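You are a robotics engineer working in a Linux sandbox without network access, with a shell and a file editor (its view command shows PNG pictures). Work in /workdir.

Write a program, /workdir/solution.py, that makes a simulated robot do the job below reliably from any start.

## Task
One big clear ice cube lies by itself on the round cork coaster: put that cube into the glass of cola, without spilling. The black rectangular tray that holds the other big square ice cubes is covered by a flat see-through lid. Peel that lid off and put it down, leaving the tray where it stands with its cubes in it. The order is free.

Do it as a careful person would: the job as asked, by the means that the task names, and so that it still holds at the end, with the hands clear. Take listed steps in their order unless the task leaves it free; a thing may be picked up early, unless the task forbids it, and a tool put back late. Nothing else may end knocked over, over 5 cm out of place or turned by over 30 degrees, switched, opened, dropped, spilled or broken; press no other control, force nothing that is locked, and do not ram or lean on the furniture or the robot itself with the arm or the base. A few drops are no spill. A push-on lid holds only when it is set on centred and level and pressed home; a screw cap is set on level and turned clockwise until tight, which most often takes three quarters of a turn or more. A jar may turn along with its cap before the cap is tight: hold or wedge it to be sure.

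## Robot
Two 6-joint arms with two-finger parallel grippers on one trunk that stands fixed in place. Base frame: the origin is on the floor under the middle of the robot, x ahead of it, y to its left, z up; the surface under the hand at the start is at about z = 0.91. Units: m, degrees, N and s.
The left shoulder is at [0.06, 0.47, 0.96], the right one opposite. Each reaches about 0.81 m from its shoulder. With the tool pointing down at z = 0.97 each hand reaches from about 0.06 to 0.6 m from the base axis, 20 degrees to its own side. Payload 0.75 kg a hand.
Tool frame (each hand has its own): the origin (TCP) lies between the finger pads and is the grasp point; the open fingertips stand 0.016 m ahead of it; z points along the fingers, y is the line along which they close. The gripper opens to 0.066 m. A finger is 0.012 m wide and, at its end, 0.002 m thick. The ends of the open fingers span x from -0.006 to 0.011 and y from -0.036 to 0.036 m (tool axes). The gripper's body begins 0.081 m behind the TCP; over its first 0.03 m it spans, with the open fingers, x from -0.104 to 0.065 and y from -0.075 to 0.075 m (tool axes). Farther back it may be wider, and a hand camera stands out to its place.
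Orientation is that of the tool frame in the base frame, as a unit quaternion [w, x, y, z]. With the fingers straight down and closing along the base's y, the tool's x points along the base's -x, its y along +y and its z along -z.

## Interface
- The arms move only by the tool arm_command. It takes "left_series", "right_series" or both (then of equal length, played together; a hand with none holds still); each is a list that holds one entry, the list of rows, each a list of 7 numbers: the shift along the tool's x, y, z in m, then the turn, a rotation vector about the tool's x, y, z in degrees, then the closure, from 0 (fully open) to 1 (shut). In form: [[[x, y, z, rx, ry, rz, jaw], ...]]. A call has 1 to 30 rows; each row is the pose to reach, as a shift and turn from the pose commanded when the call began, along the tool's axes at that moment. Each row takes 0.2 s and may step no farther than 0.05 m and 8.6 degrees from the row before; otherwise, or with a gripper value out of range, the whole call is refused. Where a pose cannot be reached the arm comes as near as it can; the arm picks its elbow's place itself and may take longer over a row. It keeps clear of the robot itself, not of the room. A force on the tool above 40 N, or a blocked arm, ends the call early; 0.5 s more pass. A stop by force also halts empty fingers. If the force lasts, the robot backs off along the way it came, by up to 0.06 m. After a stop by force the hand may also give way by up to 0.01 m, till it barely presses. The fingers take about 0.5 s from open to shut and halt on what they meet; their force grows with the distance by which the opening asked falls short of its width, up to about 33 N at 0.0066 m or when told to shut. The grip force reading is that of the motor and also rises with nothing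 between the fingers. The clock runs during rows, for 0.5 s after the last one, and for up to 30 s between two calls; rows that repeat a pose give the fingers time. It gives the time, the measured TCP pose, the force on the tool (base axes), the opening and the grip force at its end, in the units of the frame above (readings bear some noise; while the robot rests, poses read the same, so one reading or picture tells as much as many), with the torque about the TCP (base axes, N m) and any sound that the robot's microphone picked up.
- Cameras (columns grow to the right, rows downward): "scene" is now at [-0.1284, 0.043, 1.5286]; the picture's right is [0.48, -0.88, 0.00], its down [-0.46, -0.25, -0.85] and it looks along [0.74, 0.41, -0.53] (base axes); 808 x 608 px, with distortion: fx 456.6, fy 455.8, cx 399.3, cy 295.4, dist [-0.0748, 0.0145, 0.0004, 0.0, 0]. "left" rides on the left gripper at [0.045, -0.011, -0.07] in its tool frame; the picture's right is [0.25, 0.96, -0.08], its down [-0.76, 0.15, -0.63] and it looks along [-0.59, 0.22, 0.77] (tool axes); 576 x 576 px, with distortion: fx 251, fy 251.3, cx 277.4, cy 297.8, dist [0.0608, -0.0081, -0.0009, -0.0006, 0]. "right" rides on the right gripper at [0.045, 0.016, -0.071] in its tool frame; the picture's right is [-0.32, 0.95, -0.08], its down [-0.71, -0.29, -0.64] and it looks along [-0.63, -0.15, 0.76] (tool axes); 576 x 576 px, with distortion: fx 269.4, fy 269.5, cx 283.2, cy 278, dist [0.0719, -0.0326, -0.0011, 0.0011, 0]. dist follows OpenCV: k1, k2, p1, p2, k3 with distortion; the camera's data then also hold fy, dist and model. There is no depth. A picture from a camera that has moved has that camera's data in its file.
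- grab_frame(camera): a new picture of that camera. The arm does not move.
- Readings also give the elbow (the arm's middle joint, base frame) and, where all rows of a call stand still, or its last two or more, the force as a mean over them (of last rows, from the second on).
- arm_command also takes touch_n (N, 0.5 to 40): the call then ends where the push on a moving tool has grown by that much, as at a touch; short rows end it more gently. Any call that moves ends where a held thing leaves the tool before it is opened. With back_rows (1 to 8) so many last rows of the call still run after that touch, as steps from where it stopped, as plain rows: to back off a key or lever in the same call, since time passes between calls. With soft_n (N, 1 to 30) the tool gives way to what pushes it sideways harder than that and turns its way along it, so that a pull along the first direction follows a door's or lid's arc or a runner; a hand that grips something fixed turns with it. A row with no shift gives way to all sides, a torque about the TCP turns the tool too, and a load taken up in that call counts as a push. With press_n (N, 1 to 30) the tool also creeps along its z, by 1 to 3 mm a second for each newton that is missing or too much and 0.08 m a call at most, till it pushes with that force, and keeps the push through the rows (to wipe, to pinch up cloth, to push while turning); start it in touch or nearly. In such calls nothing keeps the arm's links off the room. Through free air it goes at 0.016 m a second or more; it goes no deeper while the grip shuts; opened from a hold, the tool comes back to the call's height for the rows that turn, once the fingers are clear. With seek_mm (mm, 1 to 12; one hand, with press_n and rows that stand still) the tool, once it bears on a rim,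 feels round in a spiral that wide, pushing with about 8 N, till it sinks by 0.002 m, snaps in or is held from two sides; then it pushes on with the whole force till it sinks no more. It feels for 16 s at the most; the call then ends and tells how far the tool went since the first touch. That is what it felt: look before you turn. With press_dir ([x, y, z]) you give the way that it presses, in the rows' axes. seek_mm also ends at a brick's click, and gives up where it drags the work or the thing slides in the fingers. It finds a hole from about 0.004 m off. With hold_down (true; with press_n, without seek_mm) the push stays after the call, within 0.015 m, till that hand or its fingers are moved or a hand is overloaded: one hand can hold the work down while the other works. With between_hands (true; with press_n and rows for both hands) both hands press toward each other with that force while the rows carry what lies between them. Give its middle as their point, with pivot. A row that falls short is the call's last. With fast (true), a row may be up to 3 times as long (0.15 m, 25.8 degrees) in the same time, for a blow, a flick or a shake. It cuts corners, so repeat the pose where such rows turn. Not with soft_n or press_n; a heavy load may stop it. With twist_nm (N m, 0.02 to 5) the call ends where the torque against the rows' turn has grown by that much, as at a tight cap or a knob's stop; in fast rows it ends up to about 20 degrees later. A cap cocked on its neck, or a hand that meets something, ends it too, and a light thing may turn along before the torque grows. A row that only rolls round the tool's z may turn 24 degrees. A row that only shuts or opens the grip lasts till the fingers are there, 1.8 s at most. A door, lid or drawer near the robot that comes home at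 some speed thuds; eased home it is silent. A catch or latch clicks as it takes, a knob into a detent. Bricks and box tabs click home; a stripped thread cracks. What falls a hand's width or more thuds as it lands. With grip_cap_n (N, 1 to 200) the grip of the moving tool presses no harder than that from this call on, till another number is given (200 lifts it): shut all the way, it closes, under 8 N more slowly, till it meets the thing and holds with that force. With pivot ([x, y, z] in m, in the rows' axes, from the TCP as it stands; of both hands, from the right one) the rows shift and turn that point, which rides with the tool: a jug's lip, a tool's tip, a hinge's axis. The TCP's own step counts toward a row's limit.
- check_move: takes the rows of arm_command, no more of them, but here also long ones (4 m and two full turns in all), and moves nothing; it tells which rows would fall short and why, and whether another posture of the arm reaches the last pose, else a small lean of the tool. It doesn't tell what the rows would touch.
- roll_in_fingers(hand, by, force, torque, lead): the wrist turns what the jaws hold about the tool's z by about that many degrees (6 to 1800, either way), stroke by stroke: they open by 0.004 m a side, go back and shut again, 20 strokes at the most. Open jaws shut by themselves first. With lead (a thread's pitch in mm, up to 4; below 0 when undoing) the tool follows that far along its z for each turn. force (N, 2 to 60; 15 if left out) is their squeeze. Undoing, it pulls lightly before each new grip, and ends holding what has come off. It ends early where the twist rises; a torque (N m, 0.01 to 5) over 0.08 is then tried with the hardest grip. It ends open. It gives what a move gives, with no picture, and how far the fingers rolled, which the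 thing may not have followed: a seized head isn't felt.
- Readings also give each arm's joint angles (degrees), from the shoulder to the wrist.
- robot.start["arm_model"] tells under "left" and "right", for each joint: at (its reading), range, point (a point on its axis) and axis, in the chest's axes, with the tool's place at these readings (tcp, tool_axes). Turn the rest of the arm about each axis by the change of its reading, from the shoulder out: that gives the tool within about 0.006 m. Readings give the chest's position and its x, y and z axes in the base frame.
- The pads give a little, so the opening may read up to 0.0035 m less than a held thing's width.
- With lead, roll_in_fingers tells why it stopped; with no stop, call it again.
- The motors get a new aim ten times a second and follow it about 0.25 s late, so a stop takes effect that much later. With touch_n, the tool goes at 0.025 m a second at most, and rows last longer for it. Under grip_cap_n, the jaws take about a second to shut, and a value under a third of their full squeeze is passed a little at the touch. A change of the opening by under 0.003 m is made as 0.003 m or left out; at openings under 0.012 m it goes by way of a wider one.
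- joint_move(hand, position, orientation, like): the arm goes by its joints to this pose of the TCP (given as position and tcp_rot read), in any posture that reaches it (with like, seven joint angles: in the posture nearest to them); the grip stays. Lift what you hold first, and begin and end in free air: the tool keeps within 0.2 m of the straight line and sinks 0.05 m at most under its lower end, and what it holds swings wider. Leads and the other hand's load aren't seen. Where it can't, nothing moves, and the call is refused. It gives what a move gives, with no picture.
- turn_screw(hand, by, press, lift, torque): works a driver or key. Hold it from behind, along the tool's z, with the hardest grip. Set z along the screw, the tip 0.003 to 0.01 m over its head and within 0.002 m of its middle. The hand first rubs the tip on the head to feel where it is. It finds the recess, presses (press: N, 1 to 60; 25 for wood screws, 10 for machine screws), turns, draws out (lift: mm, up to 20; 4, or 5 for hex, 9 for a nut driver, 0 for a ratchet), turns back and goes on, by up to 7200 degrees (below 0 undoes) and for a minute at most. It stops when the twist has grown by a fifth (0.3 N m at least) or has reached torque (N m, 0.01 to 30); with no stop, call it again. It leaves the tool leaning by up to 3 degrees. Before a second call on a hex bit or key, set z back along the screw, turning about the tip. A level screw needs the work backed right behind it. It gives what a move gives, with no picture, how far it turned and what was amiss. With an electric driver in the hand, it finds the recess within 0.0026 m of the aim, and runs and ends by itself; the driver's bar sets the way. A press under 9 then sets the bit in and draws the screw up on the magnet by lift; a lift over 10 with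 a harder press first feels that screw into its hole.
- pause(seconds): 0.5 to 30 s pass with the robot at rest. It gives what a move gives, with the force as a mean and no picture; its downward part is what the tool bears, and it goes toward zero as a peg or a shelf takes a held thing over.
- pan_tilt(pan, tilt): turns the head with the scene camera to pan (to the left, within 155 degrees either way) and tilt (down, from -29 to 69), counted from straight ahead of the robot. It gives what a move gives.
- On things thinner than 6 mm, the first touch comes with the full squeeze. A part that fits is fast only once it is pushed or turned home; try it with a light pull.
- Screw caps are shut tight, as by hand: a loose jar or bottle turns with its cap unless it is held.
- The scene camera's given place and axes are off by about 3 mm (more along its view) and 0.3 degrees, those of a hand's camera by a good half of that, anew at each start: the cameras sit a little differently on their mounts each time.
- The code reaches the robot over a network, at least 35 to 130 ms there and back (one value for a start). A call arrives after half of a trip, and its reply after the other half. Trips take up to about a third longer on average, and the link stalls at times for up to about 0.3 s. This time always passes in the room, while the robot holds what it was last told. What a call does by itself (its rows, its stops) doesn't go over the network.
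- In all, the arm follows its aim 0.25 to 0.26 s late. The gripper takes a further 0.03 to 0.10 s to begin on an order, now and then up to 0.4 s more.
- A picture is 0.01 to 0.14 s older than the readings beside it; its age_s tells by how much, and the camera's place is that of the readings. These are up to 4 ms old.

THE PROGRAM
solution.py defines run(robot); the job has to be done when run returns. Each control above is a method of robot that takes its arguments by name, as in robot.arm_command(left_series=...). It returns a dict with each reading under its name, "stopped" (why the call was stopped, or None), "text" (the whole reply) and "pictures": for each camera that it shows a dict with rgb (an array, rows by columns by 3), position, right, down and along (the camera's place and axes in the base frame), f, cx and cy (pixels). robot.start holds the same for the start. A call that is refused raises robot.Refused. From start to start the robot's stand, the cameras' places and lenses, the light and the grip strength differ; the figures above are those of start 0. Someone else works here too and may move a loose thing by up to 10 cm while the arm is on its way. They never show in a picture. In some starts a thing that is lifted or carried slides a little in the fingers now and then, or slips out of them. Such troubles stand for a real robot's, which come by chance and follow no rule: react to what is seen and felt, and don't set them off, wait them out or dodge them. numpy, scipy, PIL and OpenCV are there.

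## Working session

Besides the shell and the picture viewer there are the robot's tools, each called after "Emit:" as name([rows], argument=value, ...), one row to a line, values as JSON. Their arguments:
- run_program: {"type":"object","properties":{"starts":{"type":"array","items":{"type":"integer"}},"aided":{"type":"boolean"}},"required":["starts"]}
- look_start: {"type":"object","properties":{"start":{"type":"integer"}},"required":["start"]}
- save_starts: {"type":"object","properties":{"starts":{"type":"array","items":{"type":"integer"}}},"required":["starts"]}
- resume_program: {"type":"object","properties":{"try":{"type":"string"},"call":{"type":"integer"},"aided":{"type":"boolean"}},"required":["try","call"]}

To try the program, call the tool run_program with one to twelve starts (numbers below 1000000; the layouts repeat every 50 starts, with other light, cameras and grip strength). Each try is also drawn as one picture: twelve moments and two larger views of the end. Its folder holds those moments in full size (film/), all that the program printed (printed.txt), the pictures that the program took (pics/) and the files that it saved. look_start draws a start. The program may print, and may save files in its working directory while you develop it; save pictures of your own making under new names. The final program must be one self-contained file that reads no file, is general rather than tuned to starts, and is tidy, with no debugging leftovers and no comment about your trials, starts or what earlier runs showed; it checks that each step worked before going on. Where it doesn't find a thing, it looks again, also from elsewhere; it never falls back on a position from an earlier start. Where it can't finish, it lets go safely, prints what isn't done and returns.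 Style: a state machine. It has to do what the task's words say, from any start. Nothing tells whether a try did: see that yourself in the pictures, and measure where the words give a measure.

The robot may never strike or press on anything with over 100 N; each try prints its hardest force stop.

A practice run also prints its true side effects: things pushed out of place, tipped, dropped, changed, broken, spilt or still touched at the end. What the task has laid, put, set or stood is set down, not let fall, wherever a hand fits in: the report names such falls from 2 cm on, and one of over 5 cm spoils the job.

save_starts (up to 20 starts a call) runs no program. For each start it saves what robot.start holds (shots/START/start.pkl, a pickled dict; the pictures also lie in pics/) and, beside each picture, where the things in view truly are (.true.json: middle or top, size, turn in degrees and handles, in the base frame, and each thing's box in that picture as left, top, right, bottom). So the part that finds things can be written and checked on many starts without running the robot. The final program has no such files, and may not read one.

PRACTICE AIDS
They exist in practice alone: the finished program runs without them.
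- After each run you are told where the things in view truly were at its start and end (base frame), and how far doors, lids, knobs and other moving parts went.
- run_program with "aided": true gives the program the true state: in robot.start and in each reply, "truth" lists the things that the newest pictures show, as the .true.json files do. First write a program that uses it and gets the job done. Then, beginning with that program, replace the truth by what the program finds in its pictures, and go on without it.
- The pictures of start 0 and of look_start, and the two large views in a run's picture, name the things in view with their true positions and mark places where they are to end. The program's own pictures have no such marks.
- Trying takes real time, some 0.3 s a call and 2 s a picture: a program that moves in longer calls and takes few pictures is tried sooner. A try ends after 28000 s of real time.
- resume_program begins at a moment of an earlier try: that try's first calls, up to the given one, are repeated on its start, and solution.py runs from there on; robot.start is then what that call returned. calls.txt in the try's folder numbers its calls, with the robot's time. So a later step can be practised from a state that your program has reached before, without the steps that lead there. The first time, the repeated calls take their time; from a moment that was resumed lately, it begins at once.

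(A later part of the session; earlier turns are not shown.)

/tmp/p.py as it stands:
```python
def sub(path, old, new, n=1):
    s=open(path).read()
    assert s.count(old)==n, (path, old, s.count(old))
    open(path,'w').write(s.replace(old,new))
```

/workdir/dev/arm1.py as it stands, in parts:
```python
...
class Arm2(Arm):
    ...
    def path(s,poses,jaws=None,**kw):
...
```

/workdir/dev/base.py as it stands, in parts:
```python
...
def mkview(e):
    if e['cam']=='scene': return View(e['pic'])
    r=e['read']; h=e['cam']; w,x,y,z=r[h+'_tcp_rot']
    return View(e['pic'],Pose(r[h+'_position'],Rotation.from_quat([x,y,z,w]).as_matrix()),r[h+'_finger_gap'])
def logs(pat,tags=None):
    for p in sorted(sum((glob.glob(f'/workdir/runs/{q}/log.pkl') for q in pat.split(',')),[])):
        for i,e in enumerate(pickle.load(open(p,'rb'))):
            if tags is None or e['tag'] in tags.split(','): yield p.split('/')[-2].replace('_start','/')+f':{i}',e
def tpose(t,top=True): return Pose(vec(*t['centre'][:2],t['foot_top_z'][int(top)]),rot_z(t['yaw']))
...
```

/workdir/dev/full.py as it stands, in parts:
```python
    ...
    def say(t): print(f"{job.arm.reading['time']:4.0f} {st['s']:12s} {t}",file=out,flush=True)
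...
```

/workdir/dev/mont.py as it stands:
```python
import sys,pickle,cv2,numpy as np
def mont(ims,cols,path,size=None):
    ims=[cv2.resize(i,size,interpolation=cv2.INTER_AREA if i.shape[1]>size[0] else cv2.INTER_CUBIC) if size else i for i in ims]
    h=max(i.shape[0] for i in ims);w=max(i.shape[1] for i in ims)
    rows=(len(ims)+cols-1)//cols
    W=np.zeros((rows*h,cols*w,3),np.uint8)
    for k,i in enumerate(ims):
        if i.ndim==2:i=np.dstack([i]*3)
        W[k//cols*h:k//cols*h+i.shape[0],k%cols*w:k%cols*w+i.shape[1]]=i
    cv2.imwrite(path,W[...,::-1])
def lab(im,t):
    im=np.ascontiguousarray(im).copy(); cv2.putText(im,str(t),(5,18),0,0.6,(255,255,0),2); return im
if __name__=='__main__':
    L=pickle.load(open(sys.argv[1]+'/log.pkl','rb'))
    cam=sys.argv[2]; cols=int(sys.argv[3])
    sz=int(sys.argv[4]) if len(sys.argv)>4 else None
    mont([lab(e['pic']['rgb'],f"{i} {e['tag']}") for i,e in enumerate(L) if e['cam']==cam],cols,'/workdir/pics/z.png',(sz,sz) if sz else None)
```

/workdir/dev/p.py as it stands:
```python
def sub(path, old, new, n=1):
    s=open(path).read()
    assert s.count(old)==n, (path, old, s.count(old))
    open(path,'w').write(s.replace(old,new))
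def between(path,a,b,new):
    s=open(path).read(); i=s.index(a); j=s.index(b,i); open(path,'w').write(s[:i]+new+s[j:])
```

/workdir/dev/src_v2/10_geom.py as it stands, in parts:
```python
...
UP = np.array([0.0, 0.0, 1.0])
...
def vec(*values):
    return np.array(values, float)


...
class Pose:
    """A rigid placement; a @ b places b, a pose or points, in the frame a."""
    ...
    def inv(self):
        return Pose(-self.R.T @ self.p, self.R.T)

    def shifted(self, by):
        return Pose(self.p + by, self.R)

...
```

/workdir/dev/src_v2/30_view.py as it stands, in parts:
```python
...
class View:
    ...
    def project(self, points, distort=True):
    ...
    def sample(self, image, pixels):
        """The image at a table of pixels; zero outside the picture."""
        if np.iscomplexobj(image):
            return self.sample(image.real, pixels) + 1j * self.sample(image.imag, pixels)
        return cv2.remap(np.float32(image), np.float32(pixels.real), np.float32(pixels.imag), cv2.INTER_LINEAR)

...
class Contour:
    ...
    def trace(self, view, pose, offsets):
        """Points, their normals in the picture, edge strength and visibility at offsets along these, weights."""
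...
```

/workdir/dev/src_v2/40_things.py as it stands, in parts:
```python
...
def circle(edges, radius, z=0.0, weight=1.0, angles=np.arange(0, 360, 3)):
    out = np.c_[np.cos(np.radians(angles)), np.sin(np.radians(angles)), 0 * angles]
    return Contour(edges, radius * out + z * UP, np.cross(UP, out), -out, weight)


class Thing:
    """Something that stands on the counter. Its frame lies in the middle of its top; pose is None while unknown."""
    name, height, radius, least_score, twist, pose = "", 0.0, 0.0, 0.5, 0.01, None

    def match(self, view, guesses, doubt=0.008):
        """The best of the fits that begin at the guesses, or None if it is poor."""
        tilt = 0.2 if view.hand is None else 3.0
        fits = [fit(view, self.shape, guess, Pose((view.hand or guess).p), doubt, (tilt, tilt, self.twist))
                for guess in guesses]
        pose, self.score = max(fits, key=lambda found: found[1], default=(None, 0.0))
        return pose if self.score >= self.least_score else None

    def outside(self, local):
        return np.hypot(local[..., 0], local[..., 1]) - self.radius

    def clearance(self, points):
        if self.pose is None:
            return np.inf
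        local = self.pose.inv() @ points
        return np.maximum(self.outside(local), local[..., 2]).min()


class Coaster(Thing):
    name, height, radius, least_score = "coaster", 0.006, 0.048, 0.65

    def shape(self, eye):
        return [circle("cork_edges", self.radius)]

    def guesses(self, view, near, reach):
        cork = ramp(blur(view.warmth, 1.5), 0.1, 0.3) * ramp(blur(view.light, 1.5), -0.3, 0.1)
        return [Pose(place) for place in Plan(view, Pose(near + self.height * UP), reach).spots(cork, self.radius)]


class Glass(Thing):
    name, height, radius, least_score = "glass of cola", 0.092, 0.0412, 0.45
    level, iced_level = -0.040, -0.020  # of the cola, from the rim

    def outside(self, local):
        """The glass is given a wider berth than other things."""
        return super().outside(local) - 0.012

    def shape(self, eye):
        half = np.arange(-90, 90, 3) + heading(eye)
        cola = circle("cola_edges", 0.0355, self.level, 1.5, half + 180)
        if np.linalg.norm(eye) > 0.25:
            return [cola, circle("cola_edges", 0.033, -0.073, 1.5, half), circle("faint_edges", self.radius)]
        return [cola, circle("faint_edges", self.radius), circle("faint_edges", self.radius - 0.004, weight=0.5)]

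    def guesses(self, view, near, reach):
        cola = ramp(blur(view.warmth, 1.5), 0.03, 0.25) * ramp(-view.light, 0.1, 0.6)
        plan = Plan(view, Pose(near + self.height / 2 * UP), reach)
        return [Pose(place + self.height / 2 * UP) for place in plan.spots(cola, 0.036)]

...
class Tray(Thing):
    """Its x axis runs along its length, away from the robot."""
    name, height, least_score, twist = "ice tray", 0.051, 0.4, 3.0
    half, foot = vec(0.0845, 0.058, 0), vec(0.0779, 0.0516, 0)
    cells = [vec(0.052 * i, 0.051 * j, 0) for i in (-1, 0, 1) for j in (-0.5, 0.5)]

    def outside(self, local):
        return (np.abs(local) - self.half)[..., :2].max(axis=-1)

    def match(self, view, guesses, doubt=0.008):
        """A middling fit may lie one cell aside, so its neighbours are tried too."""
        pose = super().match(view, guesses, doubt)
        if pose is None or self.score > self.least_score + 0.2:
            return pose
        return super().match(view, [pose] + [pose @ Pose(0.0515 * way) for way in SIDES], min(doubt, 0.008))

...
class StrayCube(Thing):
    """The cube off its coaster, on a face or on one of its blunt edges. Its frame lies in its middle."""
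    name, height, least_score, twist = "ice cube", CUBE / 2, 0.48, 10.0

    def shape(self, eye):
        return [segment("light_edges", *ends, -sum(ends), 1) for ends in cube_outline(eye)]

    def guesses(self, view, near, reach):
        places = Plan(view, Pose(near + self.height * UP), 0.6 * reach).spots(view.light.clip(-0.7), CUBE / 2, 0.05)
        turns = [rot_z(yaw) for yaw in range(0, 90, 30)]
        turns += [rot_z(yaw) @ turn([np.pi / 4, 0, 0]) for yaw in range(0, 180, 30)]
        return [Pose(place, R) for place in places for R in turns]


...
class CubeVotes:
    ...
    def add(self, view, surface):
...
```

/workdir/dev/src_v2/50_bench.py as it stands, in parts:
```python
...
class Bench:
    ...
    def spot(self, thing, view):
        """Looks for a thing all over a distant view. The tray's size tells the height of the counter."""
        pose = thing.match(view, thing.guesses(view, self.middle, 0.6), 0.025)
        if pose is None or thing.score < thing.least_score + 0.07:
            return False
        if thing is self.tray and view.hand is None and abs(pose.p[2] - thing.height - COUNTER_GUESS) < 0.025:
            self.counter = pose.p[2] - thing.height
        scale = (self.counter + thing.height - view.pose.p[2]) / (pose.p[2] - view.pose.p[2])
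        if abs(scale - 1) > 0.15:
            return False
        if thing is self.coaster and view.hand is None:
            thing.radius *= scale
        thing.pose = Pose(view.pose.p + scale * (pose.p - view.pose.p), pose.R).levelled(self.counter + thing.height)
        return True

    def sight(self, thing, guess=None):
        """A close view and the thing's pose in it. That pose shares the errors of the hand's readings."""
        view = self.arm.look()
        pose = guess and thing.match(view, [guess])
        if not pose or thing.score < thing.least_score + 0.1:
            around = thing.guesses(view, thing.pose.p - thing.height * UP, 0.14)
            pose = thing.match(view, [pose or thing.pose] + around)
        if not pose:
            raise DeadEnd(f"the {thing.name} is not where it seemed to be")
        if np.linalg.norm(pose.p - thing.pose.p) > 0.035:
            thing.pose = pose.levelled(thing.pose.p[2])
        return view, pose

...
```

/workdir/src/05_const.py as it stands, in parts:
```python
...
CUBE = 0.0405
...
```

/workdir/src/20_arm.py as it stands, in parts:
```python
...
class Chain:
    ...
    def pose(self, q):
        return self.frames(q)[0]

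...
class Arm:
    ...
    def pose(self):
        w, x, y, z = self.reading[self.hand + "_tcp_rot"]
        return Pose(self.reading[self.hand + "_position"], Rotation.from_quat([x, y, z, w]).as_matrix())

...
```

Emit:
run_program(starts=[733,769,783,819,820,821,833,869,870,871,824,811], aided=true)

```text
start 733: the program ran to its end; ended at 65 s after 43 calls; force stops 0; side effects: none; picture: runs/069_start733/film.png
truly, at the start (base frame, m): big ice cube in the cola middle [0.431, -0.112, 0.936], turned -103.0 degrees; glass of cola middle [0.488, 0.309, 0.955], turned -87.0 degrees; big-cube ice tray middle [0.549, 0.095, 0.935], turned 2.0 degrees; lid of the big-cube ice tray middle [0.549, 0.095, 0.959], turned 2.0 degrees; lid of the spare ice tray middle [0.658, -0.421, 0.96], turned -84.0 degrees; spare ice tray middle [0.658, -0.421, 0.935], turned -84.0 degrees; coaster middle [0.431, -0.112, 0.912], turned -103.0 degrees
truly, at the end (base frame, m): glass of cola middle [0.487, 0.309, 0.955], turned -86.0 degrees; big-cube ice tray middle [0.549, 0.095, 0.935], turned 2.0 degrees; lid of the big-cube ice tray middle [0.549, 0.095, 0.959], turned 2.0 degrees; left unit drawer middle [0.504, 0.416, 0.779], slid to 0.0 (shut 0.0, open 0.475); lid of the spare ice tray middle [0.658, -0.421, 0.96], turned -84.0 degrees; spare ice tray middle [0.658, -0.421, 0.935], turned -84.0 degrees; coaster middle [0.431, -0.112, 0.912], turned -103.0 degrees
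truly, parts that move: window handle turns from 0 (shut) to 90 (open) degrees: 0 at the start, 0 to 0 on the way, 0 at the end; left unit drawer slides from 0 (shut) to 475 (open) mm: 0 at the start, 0 to 0 on the way, 0 at the end; top drawer unit drawer slides from 0 (shut) to 475 (open) mm: 0 at the start, 0 to 0 on the way, 0 at the end; second drawer unit drawer slides from 0 (shut) to 475 (open) mm: 0 at the start, 0 to 0 on the way, 0 at the end

start 769: the program ran to its end; ended at 67 s after 45 calls; force stops 0; side effects: none; picture: runs/069_start769/film.png
truly, at the start (base frame, m): big ice cube in the cola middle [0.538, -0.059, 0.938], turned -88.0 degrees; glass of cola middle [0.543, 0.367, 0.958], turned -87.0 degrees; big-cube ice tray middle [0.632, 0.146, 0.937], turned 6.0 degrees; lid of the big-cube ice tray middle [0.632, 0.146, 0.962], turned 6.0 degrees
truly, at the end (base frame, m): glass of cola middle [0.541, 0.367, 0.958], turned -86.0 degrees; big-cube ice tray middle [0.632, 0.146, 0.937], turned 6.0 degrees; lid of the big-cube ice tray middle [0.632, 0.146, 0.962], turned 6.0 degrees; left unit drawer middle [0.566, 0.463, 0.781], slid to 0.0 (shut 0.0, open 0.475)
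truly, parts that move: top drawer unit drawer slides from 0 (shut) to 475 (open) mm: 0 at the start, 0 to 0 on the way, 0 at the end; second drawer unit drawer slides from 0 (shut) to 475 (open) mm: 0 at the start, 0 to 0 on the way, 0 at the end; left unit drawer slides from 0 (shut) to 475 (open) mm: 0 at the start, 0 to 0 on the way, 0 at the end

start 783: the program ran to its end; ended at 69 s after 45 calls; force stops 0; side effects: none; picture: runs/069_start783/film.png
truly, at the start (base frame, m): big ice cube in the cola middle [0.431, -0.112, 0.936], turned -103.0 degrees; glass of cola middle [0.488, 0.309, 0.955], turned -87.0 degrees; big-cube ice tray middle [0.549, 0.095, 0.935], turned 2.0 degrees; lid of the big-cube ice tray middle [0.549, 0.095, 0.959], turned 2.0 degrees; lid of the spare ice tray middle [0.658, -0.421, 0.96], turned -84.0 degrees; coaster middle [0.431, -0.112, 0.912], turned -103.0 degrees; spare ice tray middle [0.658, -0.421, 0.935], turned -84.0 degrees
truly, at the end (base frame, m): big ice cube in the cola middle [0.494, 0.305, 0.959], turned -116.0 degrees; glass of cola middle [0.488, 0.309, 0.955], turned -87.0 degrees; big-cube ice tray middle [0.549, 0.095, 0.935], turned 2.0 degrees; lid of the big-cube ice tray middle [0.549, 0.095, 0.959], turned 2.0 degrees; left unit drawer middle [0.504, 0.416, 0.779], slid to 0.0 (shut 0.0, open 0.475); lid of the spare ice tray middle [0.658, -0.421, 0.96], turned -84.0 degrees; spare ice tray middle [0.658, -0.421, 0.935], turned -84.0 degrees; coaster middle [0.431, -0.112, 0.912], turned -103.0 degrees
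truly, parts that move: left unit drawer slides from 0 (shut) to 475 (open) mm: 0 at the start, 0 to 0 on the way, 0 at the end; top drawer unit drawer slides from 0 (shut) to 475 (open) mm: 0 at the start, 0 to 0 on the way, 0 at the end; second drawer unit drawer slides from 0 (shut) to 475 (open) mm: 0 at the start, 0 to 0 on the way, 0 at the end

start 819: the program ran to its end; ended at 67 s after 43 calls; force stops 0; side effects: none; picture: runs/069_start819/film.png
truly, at the start (base frame, m): big ice cube in the cola middle [0.538, -0.059, 0.938], turned -88.0 degrees; glass of cola middle [0.543, 0.367, 0.958], turned -87.0 degrees; big-cube ice tray middle [0.632, 0.146, 0.937], turned 6.0 degrees; lid of the big-cube ice tray middle [0.632, 0.146, 0.962], turned 6.0 degrees
truly, at the end (base frame, m): big ice cube in the cola middle [0.543, 0.37, 0.962], turned -120.0 degrees; glass of cola middle [0.543, 0.367, 0.958], turned -87.0 degrees; big-cube ice tray middle [0.632, 0.146, 0.937], turned 6.0 degrees; lid of the big-cube ice tray middle [0.632, 0.146, 0.962], turned 6.0 degrees; left unit drawer middle [0.566, 0.463, 0.781], slid to 0.0 (shut 0.0, open 0.475); coaster middle [0.538, -0.059, 0.914], turned -88.0 degrees
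truly, parts that move: top drawer unit drawer slides from 0 (shut) to 475 (open) mm: 0 at the start, 0 to 0 on the way, 0 at the end; second drawer unit drawer slides from 0 (shut) to 475 (open) mm: 0 at the start, 0 to 0 on the way, 0 at the end; left unit drawer slides from 0 (shut) to 475 (open) mm: 0 at the start, 0 to 0 on the way, 0 at the end

start 820: the program ran to its end; ended at 69 s after 45 calls; force stops 0; side effects: none; picture: runs/069_start820/film.png
truly, at the start (base frame, m): big ice cube in the cola middle [0.451, -0.127, 0.937], turned -98.0 degrees; glass of cola middle [0.487, 0.317, 0.956], turned -70.0 degrees; big-cube ice tray middle [0.552, 0.095, 0.936], turned 5.0 degrees; lid of the big-cube ice tray middle [0.552, 0.095, 0.961], turned 5.0 degrees; lid of the spare ice tray middle [0.684, -0.416, 0.961], turned -81.0 degrees; coaster middle [0.451, -0.127, 0.913], turned -98.0 degrees; spare ice tray middle [0.684, -0.416, 0.936], turned -81.0 degrees
truly, at the end (base frame, m): big ice cube in the cola middle [0.492, 0.316, 0.96], turned -153.0 degrees; glass of cola middle [0.487, 0.317, 0.956], turned -70.0 degrees; big-cube ice tray middle [0.552, 0.095, 0.936], turned 5.0 degrees; lid of the big-cube ice tray middle [0.552, 0.095, 0.961], turned 5.0 degrees; left unit drawer middle [0.494, 0.413, 0.78], slid to 0.0 (shut 0.0, open 0.475)
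truly, parts that move: window handle turns from 0 (shut) to 90 (open) degrees: 0 at the start, 0 to 0 on the way, 0 at the end; left unit drawer slides from 0 (shut) to 475 (open) mm: 0 at the start, 0 to 0 on the way, 0 at the end; top drawer unit drawer slides from 0 (shut) to 475 (open) mm: 0 at the start, 0 to 0 on the way, 0 at the end; second drawer unit drawer slides from 0 (shut) to 475 (open) mm: 0 at the start, 0 to 0 on the way, 0 at the end

start 821: the program ran to its end; ended at 61 s after 42 calls; force stops 0; side effects: none; picture: runs/069_start821/film.png
truly, at the start (base frame, m): big ice cube in the cola middle [0.411, -0.084, 0.942], turned -104.0 degrees; glass of cola middle [0.485, 0.32, 0.962], turned -75.0 degrees; big-cube ice tray middle [0.515, 0.118, 0.941], turned 1.0 degrees; lid of the big-cube ice tray middle [0.515, 0.118, 0.966], turned 1.0 degrees; lid of the spare ice tray middle [0.614, -0.4, 0.966], turned -85.0 degrees; spare ice tray middle [0.614, -0.4, 0.941], turned -85.0 degrees; coaster middle [0.411, -0.084, 0.919], turned -104.0 degrees; right unit drawer middle [0.496, -0.624, 0.785], slid to 0.0 (shut 0.0, open 0.475)
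truly, at the end (base frame, m): big ice cube in the cola middle [0.483, 0.316, 0.961], turned -117.0 degrees; glass of cola middle [0.485, 0.32, 0.962], turned -75.0 degrees; big-cube ice tray middle [0.515, 0.118, 0.941], turned 1.0 degrees; lid of the big-cube ice tray middle [0.515, 0.118, 0.966], turned 1.0 degrees; left unit drawer middle [0.476, 0.44, 0.785], slid to 0.0 (shut 0.0, open 0.475); lid of the spare ice tray middle [0.614, -0.4, 0.966], turned -85.0 degrees; spare ice tray middle [0.614, -0.4, 0.941], turned -85.0 degrees; coaster middle [0.411, -0.084, 0.919], turned -104.0 degrees
truly, parts that move: right unit drawer slides from 0 (shut) to 475 (open) mm: 0 at the start, 0 to 0 on the way, 0 at the end; left unit drawer slides from 0 (shut) to 475 (open) mm: 0 at the start, 0 to 0 on the way, 0 at the end; window handle turns from 0 (shut) to 90 (open) degrees: 0 at the start, 0 to 0 on the way, 0 at the end; top drawer unit drawer slides from 0 (shut) to 475 (open) mm: 0 at the start, 0 to 0 on the way, 0 at the end; second drawer unit drawer slides from 0 (shut) to 475 (open) mm: 0 at the start, 0 to 0 on the way, 0 at the end

start 833: the program ran to its end; ended at 114 s after 64 calls; force stops 0; side effects: none; picture: runs/069_start833/film.png
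truly, at the start (base frame, m): big ice cube in the cola middle [0.431, -0.112, 0.936], turned -103.0 degrees; glass of cola middle [0.488, 0.309, 0.955], turned -87.0 degrees; big-cube ice tray middle [0.549, 0.095, 0.935], turned 2.0 degrees; lid of the big-cube ice tray middle [0.549, 0.095, 0.959], turned 2.0 degrees; lid of the spare ice tray middle [0.658, -0.421, 0.96], turned -84.0 degrees; spare ice tray middle [0.658, -0.421, 0.935], turned -84.0 degrees; coaster middle [0.431, -0.112, 0.912], turned -103.0 degrees
truly, at the end (base frame, m): glass of cola middle [0.488, 0.31, 0.955], turned -87.0 degrees; big-cube ice tray middle [0.549, 0.095, 0.935], turned 2.0 degrees; lid of the big-cube ice tray middle [0.549, 0.095, 0.959], turned 2.0 degrees; left unit drawer middle [0.504, 0.416, 0.779], slid to 0.0 (shut 0.0, open 0.475); lid of the spare ice tray middle [0.658, -0.421, 0.96], turned -84.0 degrees; spare ice tray middle [0.658, -0.421, 0.935], turned -84.0 degrees; coaster middle [0.431, -0.112, 0.912], turned -103.0 degrees
truly, parts that move: left unit drawer slides from 0 (shut) to 475 (open) mm: 0 at the start, 0 to 0 on the way, 0 at the end; top drawer unit drawer slides from 0 (shut) to 475 (open) mm: 0 at the start, 0 to 0 on the way, 0 at the end; second drawer unit drawer slides from 0 (shut) to 475 (open) mm: 0 at the start, 0 to 0 on the way, 0 at the end
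FIND_GLASS: the glass of cola is not where it seemed to be
FIND_GLASS: the glass of cola is not where it seemed to be
FIND_GLASS: the glass of cola is not where it seemed to be

start 869: the program ran to its end; ended at 76 s after 60 calls; force stops 0; side effects: none; picture: runs/069_start869/film.png
truly, at the start (base frame, m): big ice cube in the cola middle [0.538, -0.059, 0.938], turned -88.0 degrees; glass of cola middle [0.543, 0.367, 0.958], turned -87.0 degrees; big-cube ice tray middle [0.632, 0.146, 0.937], turned 6.0 degrees; lid of the big-cube ice tray middle [0.632, 0.146, 0.962], turned 6.0 degrees; coaster middle [0.538, -0.059, 0.914], turned -88.0 degrees
truly, at the end (base frame, m): glass of cola middle [0.542, 0.367, 0.958], turned -87.0 degrees; big-cube ice tray middle [0.632, 0.146, 0.937], turned 6.0 degrees; lid of the big-cube ice tray middle [0.632, 0.146, 0.962], turned 6.0 degrees; left unit drawer middle [0.566, 0.463, 0.781], slid to 0.0 (shut 0.0, open 0.475); coaster middle [0.538, -0.059, 0.914], turned -88.0 degrees
truly, parts that move: left unit drawer slides from 0 (shut) to 475 (open) mm: 0 at the start, 0 to 0 on the way, 0 at the end; top drawer unit drawer slides from 0 (shut) to 475 (open) mm: 0 at the start, 0 to 0 on the way, 0 at the end; second drawer unit drawer slides from 0 (shut) to 475 (open) mm: 0 at the start, 0 to 0 on the way, 0 at the end

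start 870: the program ran to its end; ended at 67 s after 44 calls; force stops 0; side effects: none; picture: runs/069_start870/film.png
truly, at the start (base frame, m): big ice cube in the cola middle [0.451, -0.127, 0.937], turned -98.0 degrees; glass of cola middle [0.487, 0.317, 0.956], turned -70.0 degrees; big-cube ice tray middle [0.552, 0.095, 0.936], turned 5.0 degrees; lid of the big-cube ice tray middle [0.552, 0.095, 0.961], turned 5.0 degrees; lid of the spare ice tray middle [0.684, -0.416, 0.961], turned -81.0 degrees; coaster middle [0.451, -0.127, 0.913], turned -98.0 degrees; spare ice tray middle [0.684, -0.416, 0.936], turned -81.0 degrees
truly, at the end (base frame, m): big ice cube in the cola middle [0.485, 0.314, 0.96], turned -117.0 degrees; glass of cola middle [0.487, 0.317, 0.956], turned -70.0 degrees; big-cube ice tray middle [0.552, 0.095, 0.936], turned 5.0 degrees; lid of the big-cube ice tray middle [0.552, 0.095, 0.961], turned 5.0 degrees; left unit drawer middle [0.494, 0.413, 0.78], slid to 0.0 (shut 0.0, open 0.475)
truly, parts that move: window handle turns from 0 (shut) to 90 (open) degrees: 0 at the start, 0 to 0 on the way, 0 at the end; left unit drawer slides from 0 (shut) to 475 (open) mm: 0 at the start, 0 to 0 on the way, 0 at the end; top drawer unit drawer slides from 0 (shut) to 475 (open) mm: 0 at the start, 0 to 0 on the way, 0 at the end; second drawer unit drawer slides from 0 (shut) to 475 (open) mm: 0 at the start, 0 to 0 on the way, 0 at the end

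start 871: the program ran to its end; ended at 63 s after 46 calls; force stops 0; side effects: none; picture: runs/069_start871/film.png
truly, at the start (base frame, m): big ice cube in the cola middle [0.411, -0.084, 0.942], turned -104.0 degrees; glass of cola middle [0.485, 0.32, 0.962], turned -75.0 degrees; big-cube ice tray middle [0.515, 0.118, 0.941], turned 1.0 degrees; lid of the big-cube ice tray middle [0.515, 0.118, 0.966], turned 1.0 degrees; lid of the spare ice tray middle [0.614, -0.4, 0.966], turned -85.0 degrees; spare ice tray middle [0.614, -0.4, 0.941], turned -85.0 degrees; coaster middle [0.411, -0.084, 0.919], turned -104.0 degrees; right unit drawer middle [0.496, -0.624, 0.785], slid to 0.0 (shut 0.0, open 0.475)
truly, at the end (base frame, m): big ice cube in the cola middle [0.478, 0.323, 0.966], turned -105.0 degrees; glass of cola middle [0.485, 0.32, 0.962], turned -75.0 degrees; big-cube ice tray middle [0.515, 0.118, 0.941], turned 1.0 degrees; lid of the big-cube ice tray middle [0.515, 0.118, 0.966], turned 1.0 degrees; left unit drawer middle [0.476, 0.44, 0.785], slid to 0.0 (shut 0.0, open 0.475); lid of the spare ice tray middle [0.614, -0.4, 0.966], turned -85.0 degrees; spare ice tray middle [0.614, -0.4, 0.941], turned -85.0 degrees; coaster middle [0.411, -0.084, 0.919], turned -104.0 degrees
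truly, parts that move: right unit drawer slides from 0 (shut) to 475 (open) mm: 0 at the start, 0 to 0 on the way, 0 at the end; left unit drawer slides from 0 (shut) to 475 (open) mm: 0 at the start, 0 to 0 on the way, 0 at the end; window handle turns from 0 (shut) to 90 (open) degrees: 0 at the start, 0 to 0 on the way, 0 at the end; top drawer unit drawer slides from 0 (shut) to 475 (open) mm: 0 at the start, 0 to 0 on the way, 0 at the end; second drawer unit drawer slides from 0 (shut) to 475 (open) mm: 0 at the start, 0 to 0 on the way, 0 at the end

start 824: the program ran to its end; ended at 71 s after 46 calls; force stops 0; side effects: none; picture: runs/069_start824/film.png
truly, at the start (base frame, m): big ice cube in the cola middle [0.406, -0.158, 0.928], turned -108.0 degrees; glass of cola middle [0.472, 0.261, 0.948], turned -75.0 degrees; big-cube ice tray middle [0.527, 0.037, 0.927], turned -4.0 degrees; lid of the spare ice tray middle [0.584, -0.488, 0.952], turned -90.0 degrees; lid of the big-cube ice tray middle [0.527, 0.037, 0.952], turned -4.0 degrees; spare ice tray middle [0.584, -0.488, 0.927], turned -90.0 degrees; coaster middle [0.406, -0.158, 0.905], turned -108.0 degrees
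truly, at the end (base frame, m): big ice cube in the cola middle [0.477, 0.259, 0.952], turned -120.0 degrees; glass of cola middle [0.472, 0.261, 0.948], turned -75.0 degrees; big-cube ice tray middle [0.527, 0.037, 0.927], turned -4.0 degrees; lid of the big-cube ice tray middle [0.527, 0.037, 0.952], turned -4.0 degrees; left unit drawer middle [0.514, 0.36, 0.771], slid to 0.0 (shut 0.0, open 0.475); lid of the spare ice tray middle [0.584, -0.488, 0.952], turned -90.0 degrees; spare ice tray middle [0.584, -0.488, 0.927], turned -90.0 degrees; coaster middle [0.406, -0.158, 0.905], turned -108.0 degrees
truly, parts that move: window handle turns from 0 (shut) to 90 (open) degrees: 0 at the start, 0 to 0 on the way, 0 at the end; top drawer unit drawer slides from 0 (shut) to 475 (open) mm: 0 at the start, 0 to 0 on the way, 0 at the end; second drawer unit drawer slides from 0 (shut) to 475 (open) mm: 0 at the start, 0 to 0 on the way, 0 at the end; left unit drawer slides from 0 (shut) to 475 (open) mm: 0 at the start, 0 to 0 on the way, 0 at the end

start 811: the program ran to its end; ended at 66 s after 72 calls; force stops 0; side effects: none; picture: runs/069_start811/film.png
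truly, at the start (base frame, m): big ice cube in the cola middle [0.483, 0.053, 0.942], turned -82.0 degrees; glass of cola middle [0.592, 0.454, 0.962], turned -92.0 degrees; big-cube ice tray middle [0.622, 0.245, 0.941], turned -6.0 degrees; kitchen scale tare button middle [0.579, -0.64, 0.935], slid to -0.0 (shut 0.0, open 0.002); right unit drawer middle [0.517, -0.491, 0.785], slid to 0.0 (shut 0.0, open 0.475); lid of the big-cube ice tray middle [0.622, 0.245, 0.966], turned -6.0 degrees; coaster middle [0.483, 0.053, 0.919], turned -82.0 degrees; lid of the spare ice tray middle [0.661, -0.282, 0.966], turned -92.0 degrees
truly, at the end (base frame, m): glass of cola middle [0.591, 0.455, 0.962], turned -89.0 degrees; big-cube ice tray middle [0.622, 0.245, 0.941], turned -6.0 degrees; lid of the big-cube ice tray middle [0.622, 0.245, 0.966], turned -6.0 degrees; left unit drawer middle [0.621, 0.568, 0.785], slid to 0.0 (shut 0.0, open 0.475); kitchen scale tare button middle [0.579, -0.64, 0.935], slid to -0.0 (shut 0.0, open 0.002); coaster middle [0.483, 0.053, 0.919], turned -82.0 degrees; right unit drawer middle [0.517, -0.491, 0.785], slid to 0.0 (shut 0.0, open 0.475)
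truly, parts that move: kitchen scale tare button slides from 0 (shut) to 2 (open) mm: -0 at the start, -0 to -0 on the way, -0 at the end; right unit drawer slides from 0 (shut) to 475 (open) mm: 0 at the start, 0 to 0 on the way, 0 at the end; top drawer unit drawer slides from 0 (shut) to 475 (open) mm: 0 at the start, 0 to 0 on the way, 0 at the end; second drawer unit drawer slides from 0 (shut) to 475 (open) mm: 0 at the start, 0 to 0 on the way, 0 at the end; left unit drawer slides from 0 (shut) to 475 (open) mm: 0 at the start, 0 to 0 on the way, 0 at the end
```

```bash
cd /workdir && python3 dev/sm.py 069 | sed 's/spot [^;]*;//; s/; tr.*waits 0//'; grep -E "release|calm" runs/069_start733/say.txt | cut -c1-5,19-130
```

```text
733;  v3; grip -5 -5 7 y-2 t0 lean 58; gl .53,.51; rel -1 -2 -13 F19; w.00,.00,.00,.00; ice 2.82; tr ; catch  ; waits 1; el 49,52,59,-,-
769;  v3; grip -13 2 18 y1 t1 lean 60; gl .67,.58; rel 0 -1 -13 F17; w.00,.00,.00,.00; ice 2.22; tr ; catch  ; waits 1; el 54,51,49,-,-
783;  v3; grip -9 -5 13 y-2 t0 lean 58; gl .62,.57; rel -2 -2 -14 F14; w.00,.00,.00,.00; ice 2.33; tr ; catch  ; waits 1; el 50,49,57,-,-
811;  v3; grip -9 -1 12 y2 t7 lean 21; gl .69,.60; rel -3 1 -14 F14; w.11,.14,.17,.10,.14,.22,.07,.02,.45,.38,.09,.04,.00; ice 2.17; tr ; catch  ; waits 1; el 51,51,47,-,-
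819;  v4; grip 7 -2 15 y-2 t0 lean 58; gl .67,.62; rel 0 -2 -10 F20; w.00,.00,.00,.00; ice 2.71; tr ; catch  ; waits 1; el 53,45,51,-,-
820;  v4; grip -5 7 1 y0 t1 lean 55; gl .54,.51; rel 1 2 -15 F23; w.00,.00,.00,.00; ice 2.51; tr ; catch  ; waits 1; el 47,54,58,-,-
821;  v3; grip -0 2 12 y-0 t0 lean 45; gl .55,.54; rel 1 2 -13 F32; w.00,.00,.00,.00; ice 1.96; tr ; catch  ; waits 1; el 52,49,59,-,-
824;  v4; grip 0 -5 8 y-2 t0 lean 59; gl .61,.54; rel -1 2 -7 F16; w.00,.00,.00,.00; ice 2.69; tr ; catch  ; waits 1; el 47,47,59,-,-
833;  v3; grip -7 -4 11 y-2 t3 lean 58; gl .46,.51; rel 0 1 -21 F20; w.00,.00,.00,.00; ice 2.31; tr ; catch  ; waits 1; el 50,50,58,-,-
       41 find_glass   !!! DeadEnd('the glass of cola is not where it seemed to be')
       57 find_glass   !!! DeadEnd('the glass of cola is not where it seemed to be')
       72 find_glass   !!! DeadEnd('the glass of cola is not where it seemed to be')
869;  v3; grip 7 -3 16 y-2 t0 lean 58; gl .60,.55; rel -1 -1 -10 F27; w.03,.01,.00,.00; ice 2.59; tr ; catch  ; waits 1; el 53,46,53,-,-
870;  v3; grip -1 6 20 y-0 t1 lean 60; gl .54,.52; rel 2 1 -11 F19; w.00,.00,.00,.00; ice 2.31; tr ; catch  ; waits 1; el 51,43,61,-,-
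871;  v4; grip -1 1 13 y-0 t0 lean 46; gl .54,.53; rel 1 3 -14 F21; w.00,.00,.00,.00; ice 2.71; tr ; catch  ; waits 1; el 53,50,59,-,-
  46 g40.5 el75 F6 cube in tool -2 0 10 y-3 t58 lean 0 | cube-rim -1 -2 -13
  47 g40.5 el75 F-2 cube in tool -2 -0 10 y-3 t58 lean 0 | cube-rim -1 -2 -14
  49 g12.2 el78 F19 cube in tool 5 10 36 y-6 t90 lean 1 | cube-rim 2 8 -55
  50 g12.2 el78 F-0 cube in tool 5 10 36 y-26 t90 lean 1 | cube-rim 2 8 -55
  51 g12.2 el78 F-7 cube in tool 4 10 37 y-9 t90 lean 1 | cube-rim 2 8 -55
  52 g12.2 el78 F-7 cube in tool 3 9 37 y43 t89 lean 1 | cube-rim 3 7 -53
  53 wait g12.2 el77 F-7 cube in tool 4 9 37 y44 t89 lean 1 | cube-rim 2 7 -53
  53 waves 0.00 (2 7 89~0)
  53 waves 0.00 (2 7 89~0)
  60 g12.2 el73 F-7 cube in tool 3 8 48 y-37 t95 lean 0 | cube-rim 1 6 -42
  60 waves 0.00 (1 6 95~0)
  60 waves 0.00 (1 6 95~0)
  62 g12.2 el69 F-7 cube in tool 3 8 67 y-37 t95 lean 0 | cube-rim 1 6 -42
```

```bash
cd /workdir && grep -E "release|calm" runs/069_start811/say.txt | cut -c1-5,19-130 | sed 's/cube in tool//; s/el[0-9]* //'; grep -E "release|calm" runs/069_start869/say.txt | cut -c1-5,19-130| sed 's/cube in tool//; s/el[0-9]* //' | head -24; python3 - <<'E'
import sys; sys.argv=['x']
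exec(open('dev/base.py').read())
ims=[]
for n,e in logs('069_start833'):
    if e['tag']!='find_glass': continue
    v=mkview(e); im=np.uint8(255*(v.rgb/255)**.8)[60:460,40:480]
    ims.append(lab(im.copy(),n.split(':')[1]))
mont(ims[2:5],3,Z)
E
cat dev/base.py
```

```text
  40 g40.5 F7  -4 1 14 y0 t20 lean 10 | cube-rim -3 1 -14
  40 g40.5 F6  -4 1 14 y0 t20 lean 10 | cube-rim -3 1 -14
  43 g11.8 F14  -1 5 37 y-17 t90 lean 10 | cube-rim 6 5 -56
  44 g11.8 F-2  -1 5 37 y-8 t90 lean 10 | cube-rim 6 5 -56
  44 g11.8 F1  -0 5 37 y-22 t90 lean 10 | cube-rim 6 5 -56
  45 g11.8 F-5  -0 5 37 y-8 t91 lean 10 | cube-rim 5 5 -56
  46 g11.8 F-8  -2 4 35 y-16 t98 lean 10 | cube-rim 5 4 -53
  47 g11.8 F-8  -1 4 35 y-11 t101 lean 10 | cube-rim 5 3 -50
  48 wait g11.8 F-8  -2 3 35 y-9 t103 lean 10 | cube-rim 6 2 -49
  48 waves 0.11 (6 2 103~0)
  48 waves 0.14 (6 2 103~0)
  48 waves 0.17 (6 2 102~0)
  48 waves 0.10 (7 2 102~0)
  48 waves 0.14 (7 1 102~1)
  48 waves 0.22 (7 1 102~0)
  48 waves 0.07 (7 1 102~0)
  58 g11.8 F-8  -0 -1 51 y3 t90 lean 9 | cube-rim 6 0 -44
  58 waves 0.02 (6 0 90~0)
  58 waves 0.45 (5 0 90~0)
  58 waves 0.38 (6 0 95~0)
  58 waves 0.09 (7 -1 95~0)
  58 waves 0.04 (7 -1 95~0)
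  58 waves 0.00 (7 -1 95~0)
  63 g11.8 F-10  2 -2 69 y44 t95 lean 9 | cube-rim 7 -1 -42
  60 g40.5 F4  0 2 9 y2 t54 lean 3 | cube-rim -1 -1 -10
  61 g40.5 F4  0 2 9 y2 t54 lean 3 | cube-rim -1 -1 -10
  63 g11.9 F27  5 2 41 y19 t90 lean 5 | cube-rim 4 0 -50
  64 g11.5 F-2  5 1 42 y19 t90 lean 6 | cube-rim 4 0 -50
  65 g11.5 F-7  5 -1 42 y15 t94 lean 5 | cube-rim 3 -2 -47
  66 wait g11.5 F-8  4 -9 38 y15 t90 lean 5 | cube-rim 2 -10 -43
  66 waves 0.03 (2 -10 90~0)
  66 waves 0.01 (2 -10 90~0)
  71 g11.5 F-8  4 -5 51 y16 t95 lean 3 | cube-rim 1 -9 -42
  71 waves 0.00 (1 -9 95~0)
  71 waves 0.00 (1 -9 95~0)
  73 g11.5 F-9  4 -5 70 y16 t95 lean 3 | cube-rim 1 -9 -42
import sys,pickle,json,glob,time
for f in sorted(glob.glob('/workdir/src/*.py')): exec(compile(open(f).read(),f,'exec'))
np.set_printoptions(precision=4, suppress=True, linewidth=170)
sys.path.insert(0,'/workdir/dev')
from mont import mont,lab
T_CUBE='big ice cube in the cola';T_GLASS='glass of cola';T_TRAY='big-cube ice tray';T_LID='lid of the big-cube ice tray'
def shot(n):
    st=pickle.load(open(f'/workdir/shots/{n}/start.pkl','rb')); T={}
    for c in('left','right','scene'):
        for t in json.load(open(f'/workdir/shots/{n}/pics/000_{c}.true.json'))['things']: T[t['name']]=t
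    return st,T
class Fake:
    def __init__(s,st): s.start=st
def mkview(e):
    if e['cam']=='scene': return View(e['pic'])
    r=e['read']; h=e['cam']; w,x,y,z=r[h+'_tcp_rot']
    return View(e['pic'],Pose(r[h+'_position'],Rotation.from_quat([x,y,z,w]).as_matrix()),r[h+'_finger_gap'])
def logs(pat,tags=None):
    for p in sorted(sum((glob.glob(f'/workdir/runs/{q}/log.pkl') for q in pat.split(',')),[])):
        for i,e in enumerate(pickle.load(open(p,'rb'))):
            if tags is None or e['tag'] in tags.split(','): yield p.split('/')[-2].replace('_start','/')+f':{i}',e
def tpose(t,top=True): return Pose(vec(*t['centre'][:2],t['foot_top_z'][int(top)]),rot_z(t['yaw']))
def overlay(v,sets,size=440,pad=1.25,gamma=.7,mask=False):
    px=[v.project(P) for P,_ in sets]; a=px[0]; a=np.clip(a.real,0,v.rgb.shape[1])+1j*np.clip(a.imag,0,v.rgb.shape[0])
    c=(a.real.max()+a.real.min())/2+1j*(a.imag.max()+a.imag.min())/2; w=max(np.ptp(a.real),np.ptp(a.imag),20)*pad; k=size/w; o=c-w/2*(1+1j)
    rgb=255*(v.rgb/255)**gamma
    if mask: rgb[...,2]+=(1-v.free)*60
    im=cv2.warpAffine(rgb.clip(0,255).astype(np.uint8),np.array([[k,0,-k*o.real],[0,k,-k*o.imag]]),(size,size),flags=cv2.INTER_CUBIC)
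    for a,(_,col) in zip(px,sets):
        if col is None: continue
        for p in (a-o)*k*16: cv2.circle(im,(int(p.real),int(p.imag)),10,col,-1,cv2.LINE_AA,4)
    return im
def pts(shape,pose,v): return np.concatenate([pose@c.points for c in shape(pose.inv()@v.pose.p)])
fm=lambda v,k=1000:' '.join(f'{x*k:5.1f}' for x in np.ravel(v))
Z='/workdir/pics/z.png'
def cubepts(P,v): return np.concatenate([P@np.linspace(a,b,16) for a,b in cube_outline(P.inv()@v.pose.p)])
```

View /workdir/pics/z.png

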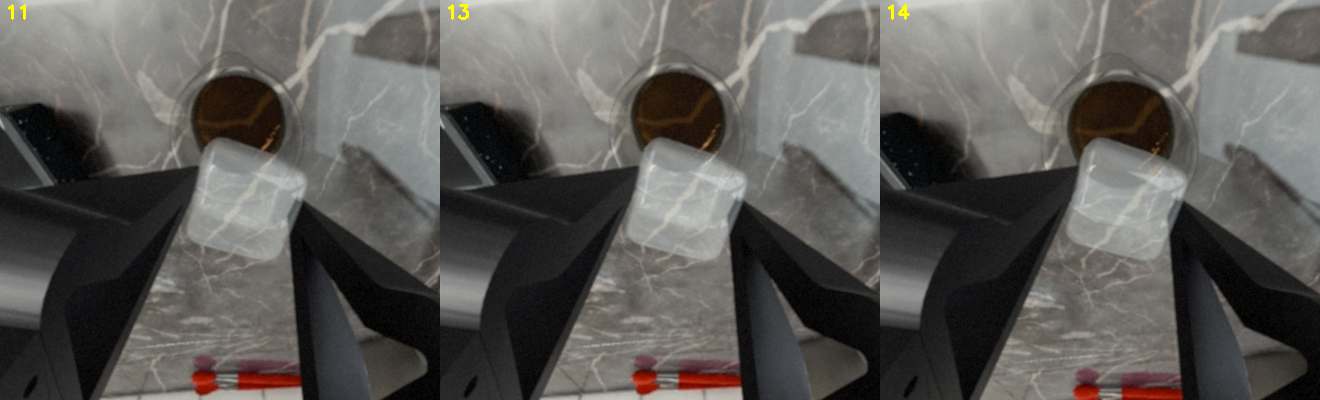

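```bash
cd /workdir && cat > dev/u13.py <<'E'
exec(open('dev/base.py').read())
rng=np.random.default_rng(0); g=Glass(); pos=[];neg=[]
def parts(v,P):
    o=[]
    for c in g.shape(P.inv()@v.pose.p):
        _,_,s,seen,w=c.trace(v,P,np.zeros(1)); o.append((s*seen).sum()/max(seen.sum(),1))
    return o
Glass.least_score=0
for n,e in logs('069*,060*,045*','find_glass,find_cube,find_tray'):
    if e['cam']!='left' or T_GLASS not in e['truth']: continue
    v=mkview(e); G=Pose(tpose(e['truth'][T_GLASS]).p)
    if e['tag']=='find_glass':
        P=g.match(v,[G.shifted(rng.normal(0,.004,3))]); pos.append([g.score,*parts(v,P),np.linalg.norm(P.p-G.p)*1000])
        a=rng.uniform(0,7); Q=G.shifted(rng.uniform(.025,.1)*vec(np.cos(a),np.sin(a),0)); R=g.match(v,[Q])
        if R and np.linalg.norm(R.p-P.p)>.012: neg.append([g.score,*parts(v,R),0])
    elif rng.random()<.5:
        near=vec(*v.hand.p[:2],G.p[2]-.092); R=g.match(v,[Pose(near+.092*UP)]+g.guesses(v,near,.14))
        if R and np.linalg.norm(R.p-G.p)>.03: neg.append([g.score,*parts(v,R),1])
pos,neg=np.array(pos),np.array(neg)
print(len(pos),'\n',np.percentile(pos,[0,5,50,95,100],axis=0).round(2)); print(len(neg),'\n',neg[np.argsort(-neg[:,0])[:8]].round(2))
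E
python3 dev/u13.py
```

```text
63 
 [[0.42 0.33 0.48 0.15 1.21]
 [0.46 0.4  0.57 0.19 1.72]
 [0.56 0.51 0.76 0.28 4.3 ]
 [0.67 0.65 0.86 0.38 6.34]
 [0.69 0.83 0.94 0.4  7.6 ]]
91 
 [[0.67 0.29 0.89 0.84 1.  ]
 [0.55 0.12 0.89 0.88 1.  ]
 [0.44 0.61 0.4  0.22 0.  ]
 [0.44 0.23 0.7  0.48 1.  ]
 [0.41 0.15 0.56 0.56 1.  ]
 [0.4  0.18 0.91 0.66 1.  ]
 [0.38 0.12 0.95 0.78 1.  ]
 [0.35 0.18 0.7  0.72 1.  ]]
```

```bash
cd /workdir && python3 - <<'E'
import sys; sys.path.insert(0,'dev')
from p import *
T='src/40_things.py'; B='src/50_bench.py'
sub(T,'''    name, height, radius, least_score, twist, pose = "", 0.0, 0.0, 0.5, 0.01, None
''','''    name, height, radius, twist, pose = "", 0.0, 0.0, 0.01, None
    score, least_score, sure_score = 0.0, 0.5, 0.6
''')
sub(T,'''    name, height, radius, least_score = "coaster", 0.006, 0.048, 0.65
''','''    name, height, radius = "coaster", 0.006, 0.048
    least_score, sure_score = 0.65, 0.75
''')
sub(T,'''    name, height, radius, least_score = "glass of cola", 0.092, 0.0412, 0.45
''','''    name, height, radius = "glass of cola", 0.092, 0.0412
    least_score, sure_score = 0.35, 0.55
''')
sub(T,'''    name, height, least_score, twist = "ice tray", 0.051, 0.4, 3.0
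''','''    name, height, twist = "ice tray", 0.051, 3.0
    least_score, sure_score = 0.4, 0.5
''')
sub(T,"self.score > self.least_score + 0.2:","self.score > self.sure_score + 0.1:")
sub(T,'''    name, height, least_score, twist = "ice cube", CUBE / 2, 0.48, 10.0
''','''    name, height, twist = "ice cube", CUBE / 2, 10.0
    least_score, sure_score = 0.48, 0.58
''')
sub(B,"thing.score < thing.least_score + 0.07","thing.score < thing.sure_score - 0.03")
sub(B,"thing.score < thing.least_score + 0.1:","thing.score < thing.sure_score:")
E
grep -E "choose" runs/069_start869/say.txt | cut -c1-5,19-100 | head -24; cat > dev/u14.py <<'E'
import glob,re,collections
D=collections.defaultdict(list)
for f in sorted(glob.glob('/workdir/runs/0[4-9]*/say.txt')):
    if f.split('/')[-2]<'045': continue
    seen=set()
    for l in open(f):
        m=re.search(r'(spot|sight) (ice tray|glass of cola|coaster) (head|hand)? ?(\d\.\d\d)',l)
        if not m: continue
        k=(m[1],m[2],l.split()[1])
        if m[1]=='spot':
            if k in seen: continue
            seen.add(k)
        D[k].append((float(m[4]),f.split('start')[1].split('/')[0]))
for k,v in D.items(): v.sort(); print(k,len(v),' '.join(f'{a}@{b}' for a,b in v[:7]),'med',v[len(v)//2][0])
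E
python3 dev/u14.py
```

```text
   8 g66.1 el93 F8 cube in tool -262 -525 225 y2 t0 lean 0 | cube-rim -5 -426 -66
   8 spot ice tray head 0.66 err 7 -5 -6 r0.0 #3
   8 spot glass of cola head 0.61 err 1 -6 -6 r41.2 #3
   8 spot coaster head 0.00 NO r48.0 #3
   8 spot coaster hand 0.00 NO r48.0 #4
   8 spot coaster head 0.00 NO r48.0 #5
   8 spot coaster head 0.00 NO r48.0 #6
  19 g66.1 el98 F7 cube in tool -298 -222 345 y32 t0 lean 20 | cube-rim -5 -426 -66
  19 spot coaster hand 0.00 NO r48.0 #7
  19 spot coaster head 0.00 NO r48.0 #8
  22 g66.1 el98 F2 cube in tool -210 -410 313 y15 t0 lean 20 | cube-rim -5 -426 -66
  22 spot coaster hand 0.00 NO r48.0 #9
  22 spot coaster head 0.00 NO r48.0 #10
  24 g66.1 el98 F-0 cube in tool -254 -334 330 y22 t0 lean 20 | cube-rim -5 -426 -66
  24 spot coaster hand 0.00 NO r48.0 #11
  24 spot coaster head 0.00 NO r48.0 #12
  27 g66.1 el98 F10 cube in tool -329 -35 358 y-43 t0 lean 20 | cube-rim -5 -426 -66
  27 spot coaster hand 1.02 err 25 -56 -5 r48.0 #13
('spot', 'ice tray', 'choose') 61 0.43@616 0.43@616 0.56@269 0.56@752 0.56@769 0.56@769 0.57@513 med 0.62
('spot', 'glass of cola', 'choose') 61 0.52@754 0.54@821 0.55@727 0.58@870 0.59@452 0.59@618 0.59@721 med 0.63
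('spot', 'coaster', 'choose') 61 0.0@869 0.99@513 0.99@616 0.99@616 0.99@715 0.99@735 0.99@735 med 1.03
('sight', 'coaster', 'find_cube') 203 0.88@522 0.88@522 0.88@522 0.88@522 0.89@522 0.89@522 0.89@522 med 0.97
('sight', 'coaster', 'take_cube') 63 0.74@751 0.8@750 0.82@723 0.83@618 0.83@735 0.83@735 0.84@452 med 0.93
('sight', 'glass of cola', 'find_glass') 118 0.46@833 0.47@721 0.49@513 0.49@752 0.5@474 0.51@610 0.51@620 med 0.58
('sight', 'ice tray', 'find_tray') 29 0.6@513 0.61@723 0.62@608 0.62@611 0.62@727 0.63@506 0.63@607 med 0.71
('sight', 'ice tray', 'catch_lid') 60 0.5@611 0.54@620 0.56@607 0.56@727 0.57@262 0.58@506 0.58@506 med 0.63
('sight', 'ice tray', 'check_tray') 28 0.44@506 0.44@617 0.46@513 0.48@262 0.48@607 0.48@611 0.49@733 med 0.53
```

```bash
cd /workdir && python3 - <<'E'
import sys; sys.argv=['x']
exec(open('dev/base.py').read())
ims=[]
for n,e in logs('069_start869,054_start616'):
    if n.split('/')[1] not in('869:3','616:3'): continue
    v=mkview(e); ims.append(lab(np.uint8(v.rgb)[100:560,100:808].copy(),n))
    c=tpose(e['truth']['coaster']); px=v.project(c@circle('',.036).points)[None]
    print(n,np.percentile(v.sample(v.warmth,px),[10,50,90]),np.percentile(v.sample(v.light,px),[10,50,90]),np.median(v.sample(v.rgb,px)[0],axis=0))
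mont(ims,2,Z)
E
```

```text
054/616:3 [0.1778 0.3123 0.3682] [0.5315 0.5799 0.6534] [233.0283 211.6328 181.918 ]
069/869:3 [-0.0217  0.0211  0.0708] [0.5343 0.5532 0.5684] [254.7031 254.5996 224.5156]
```

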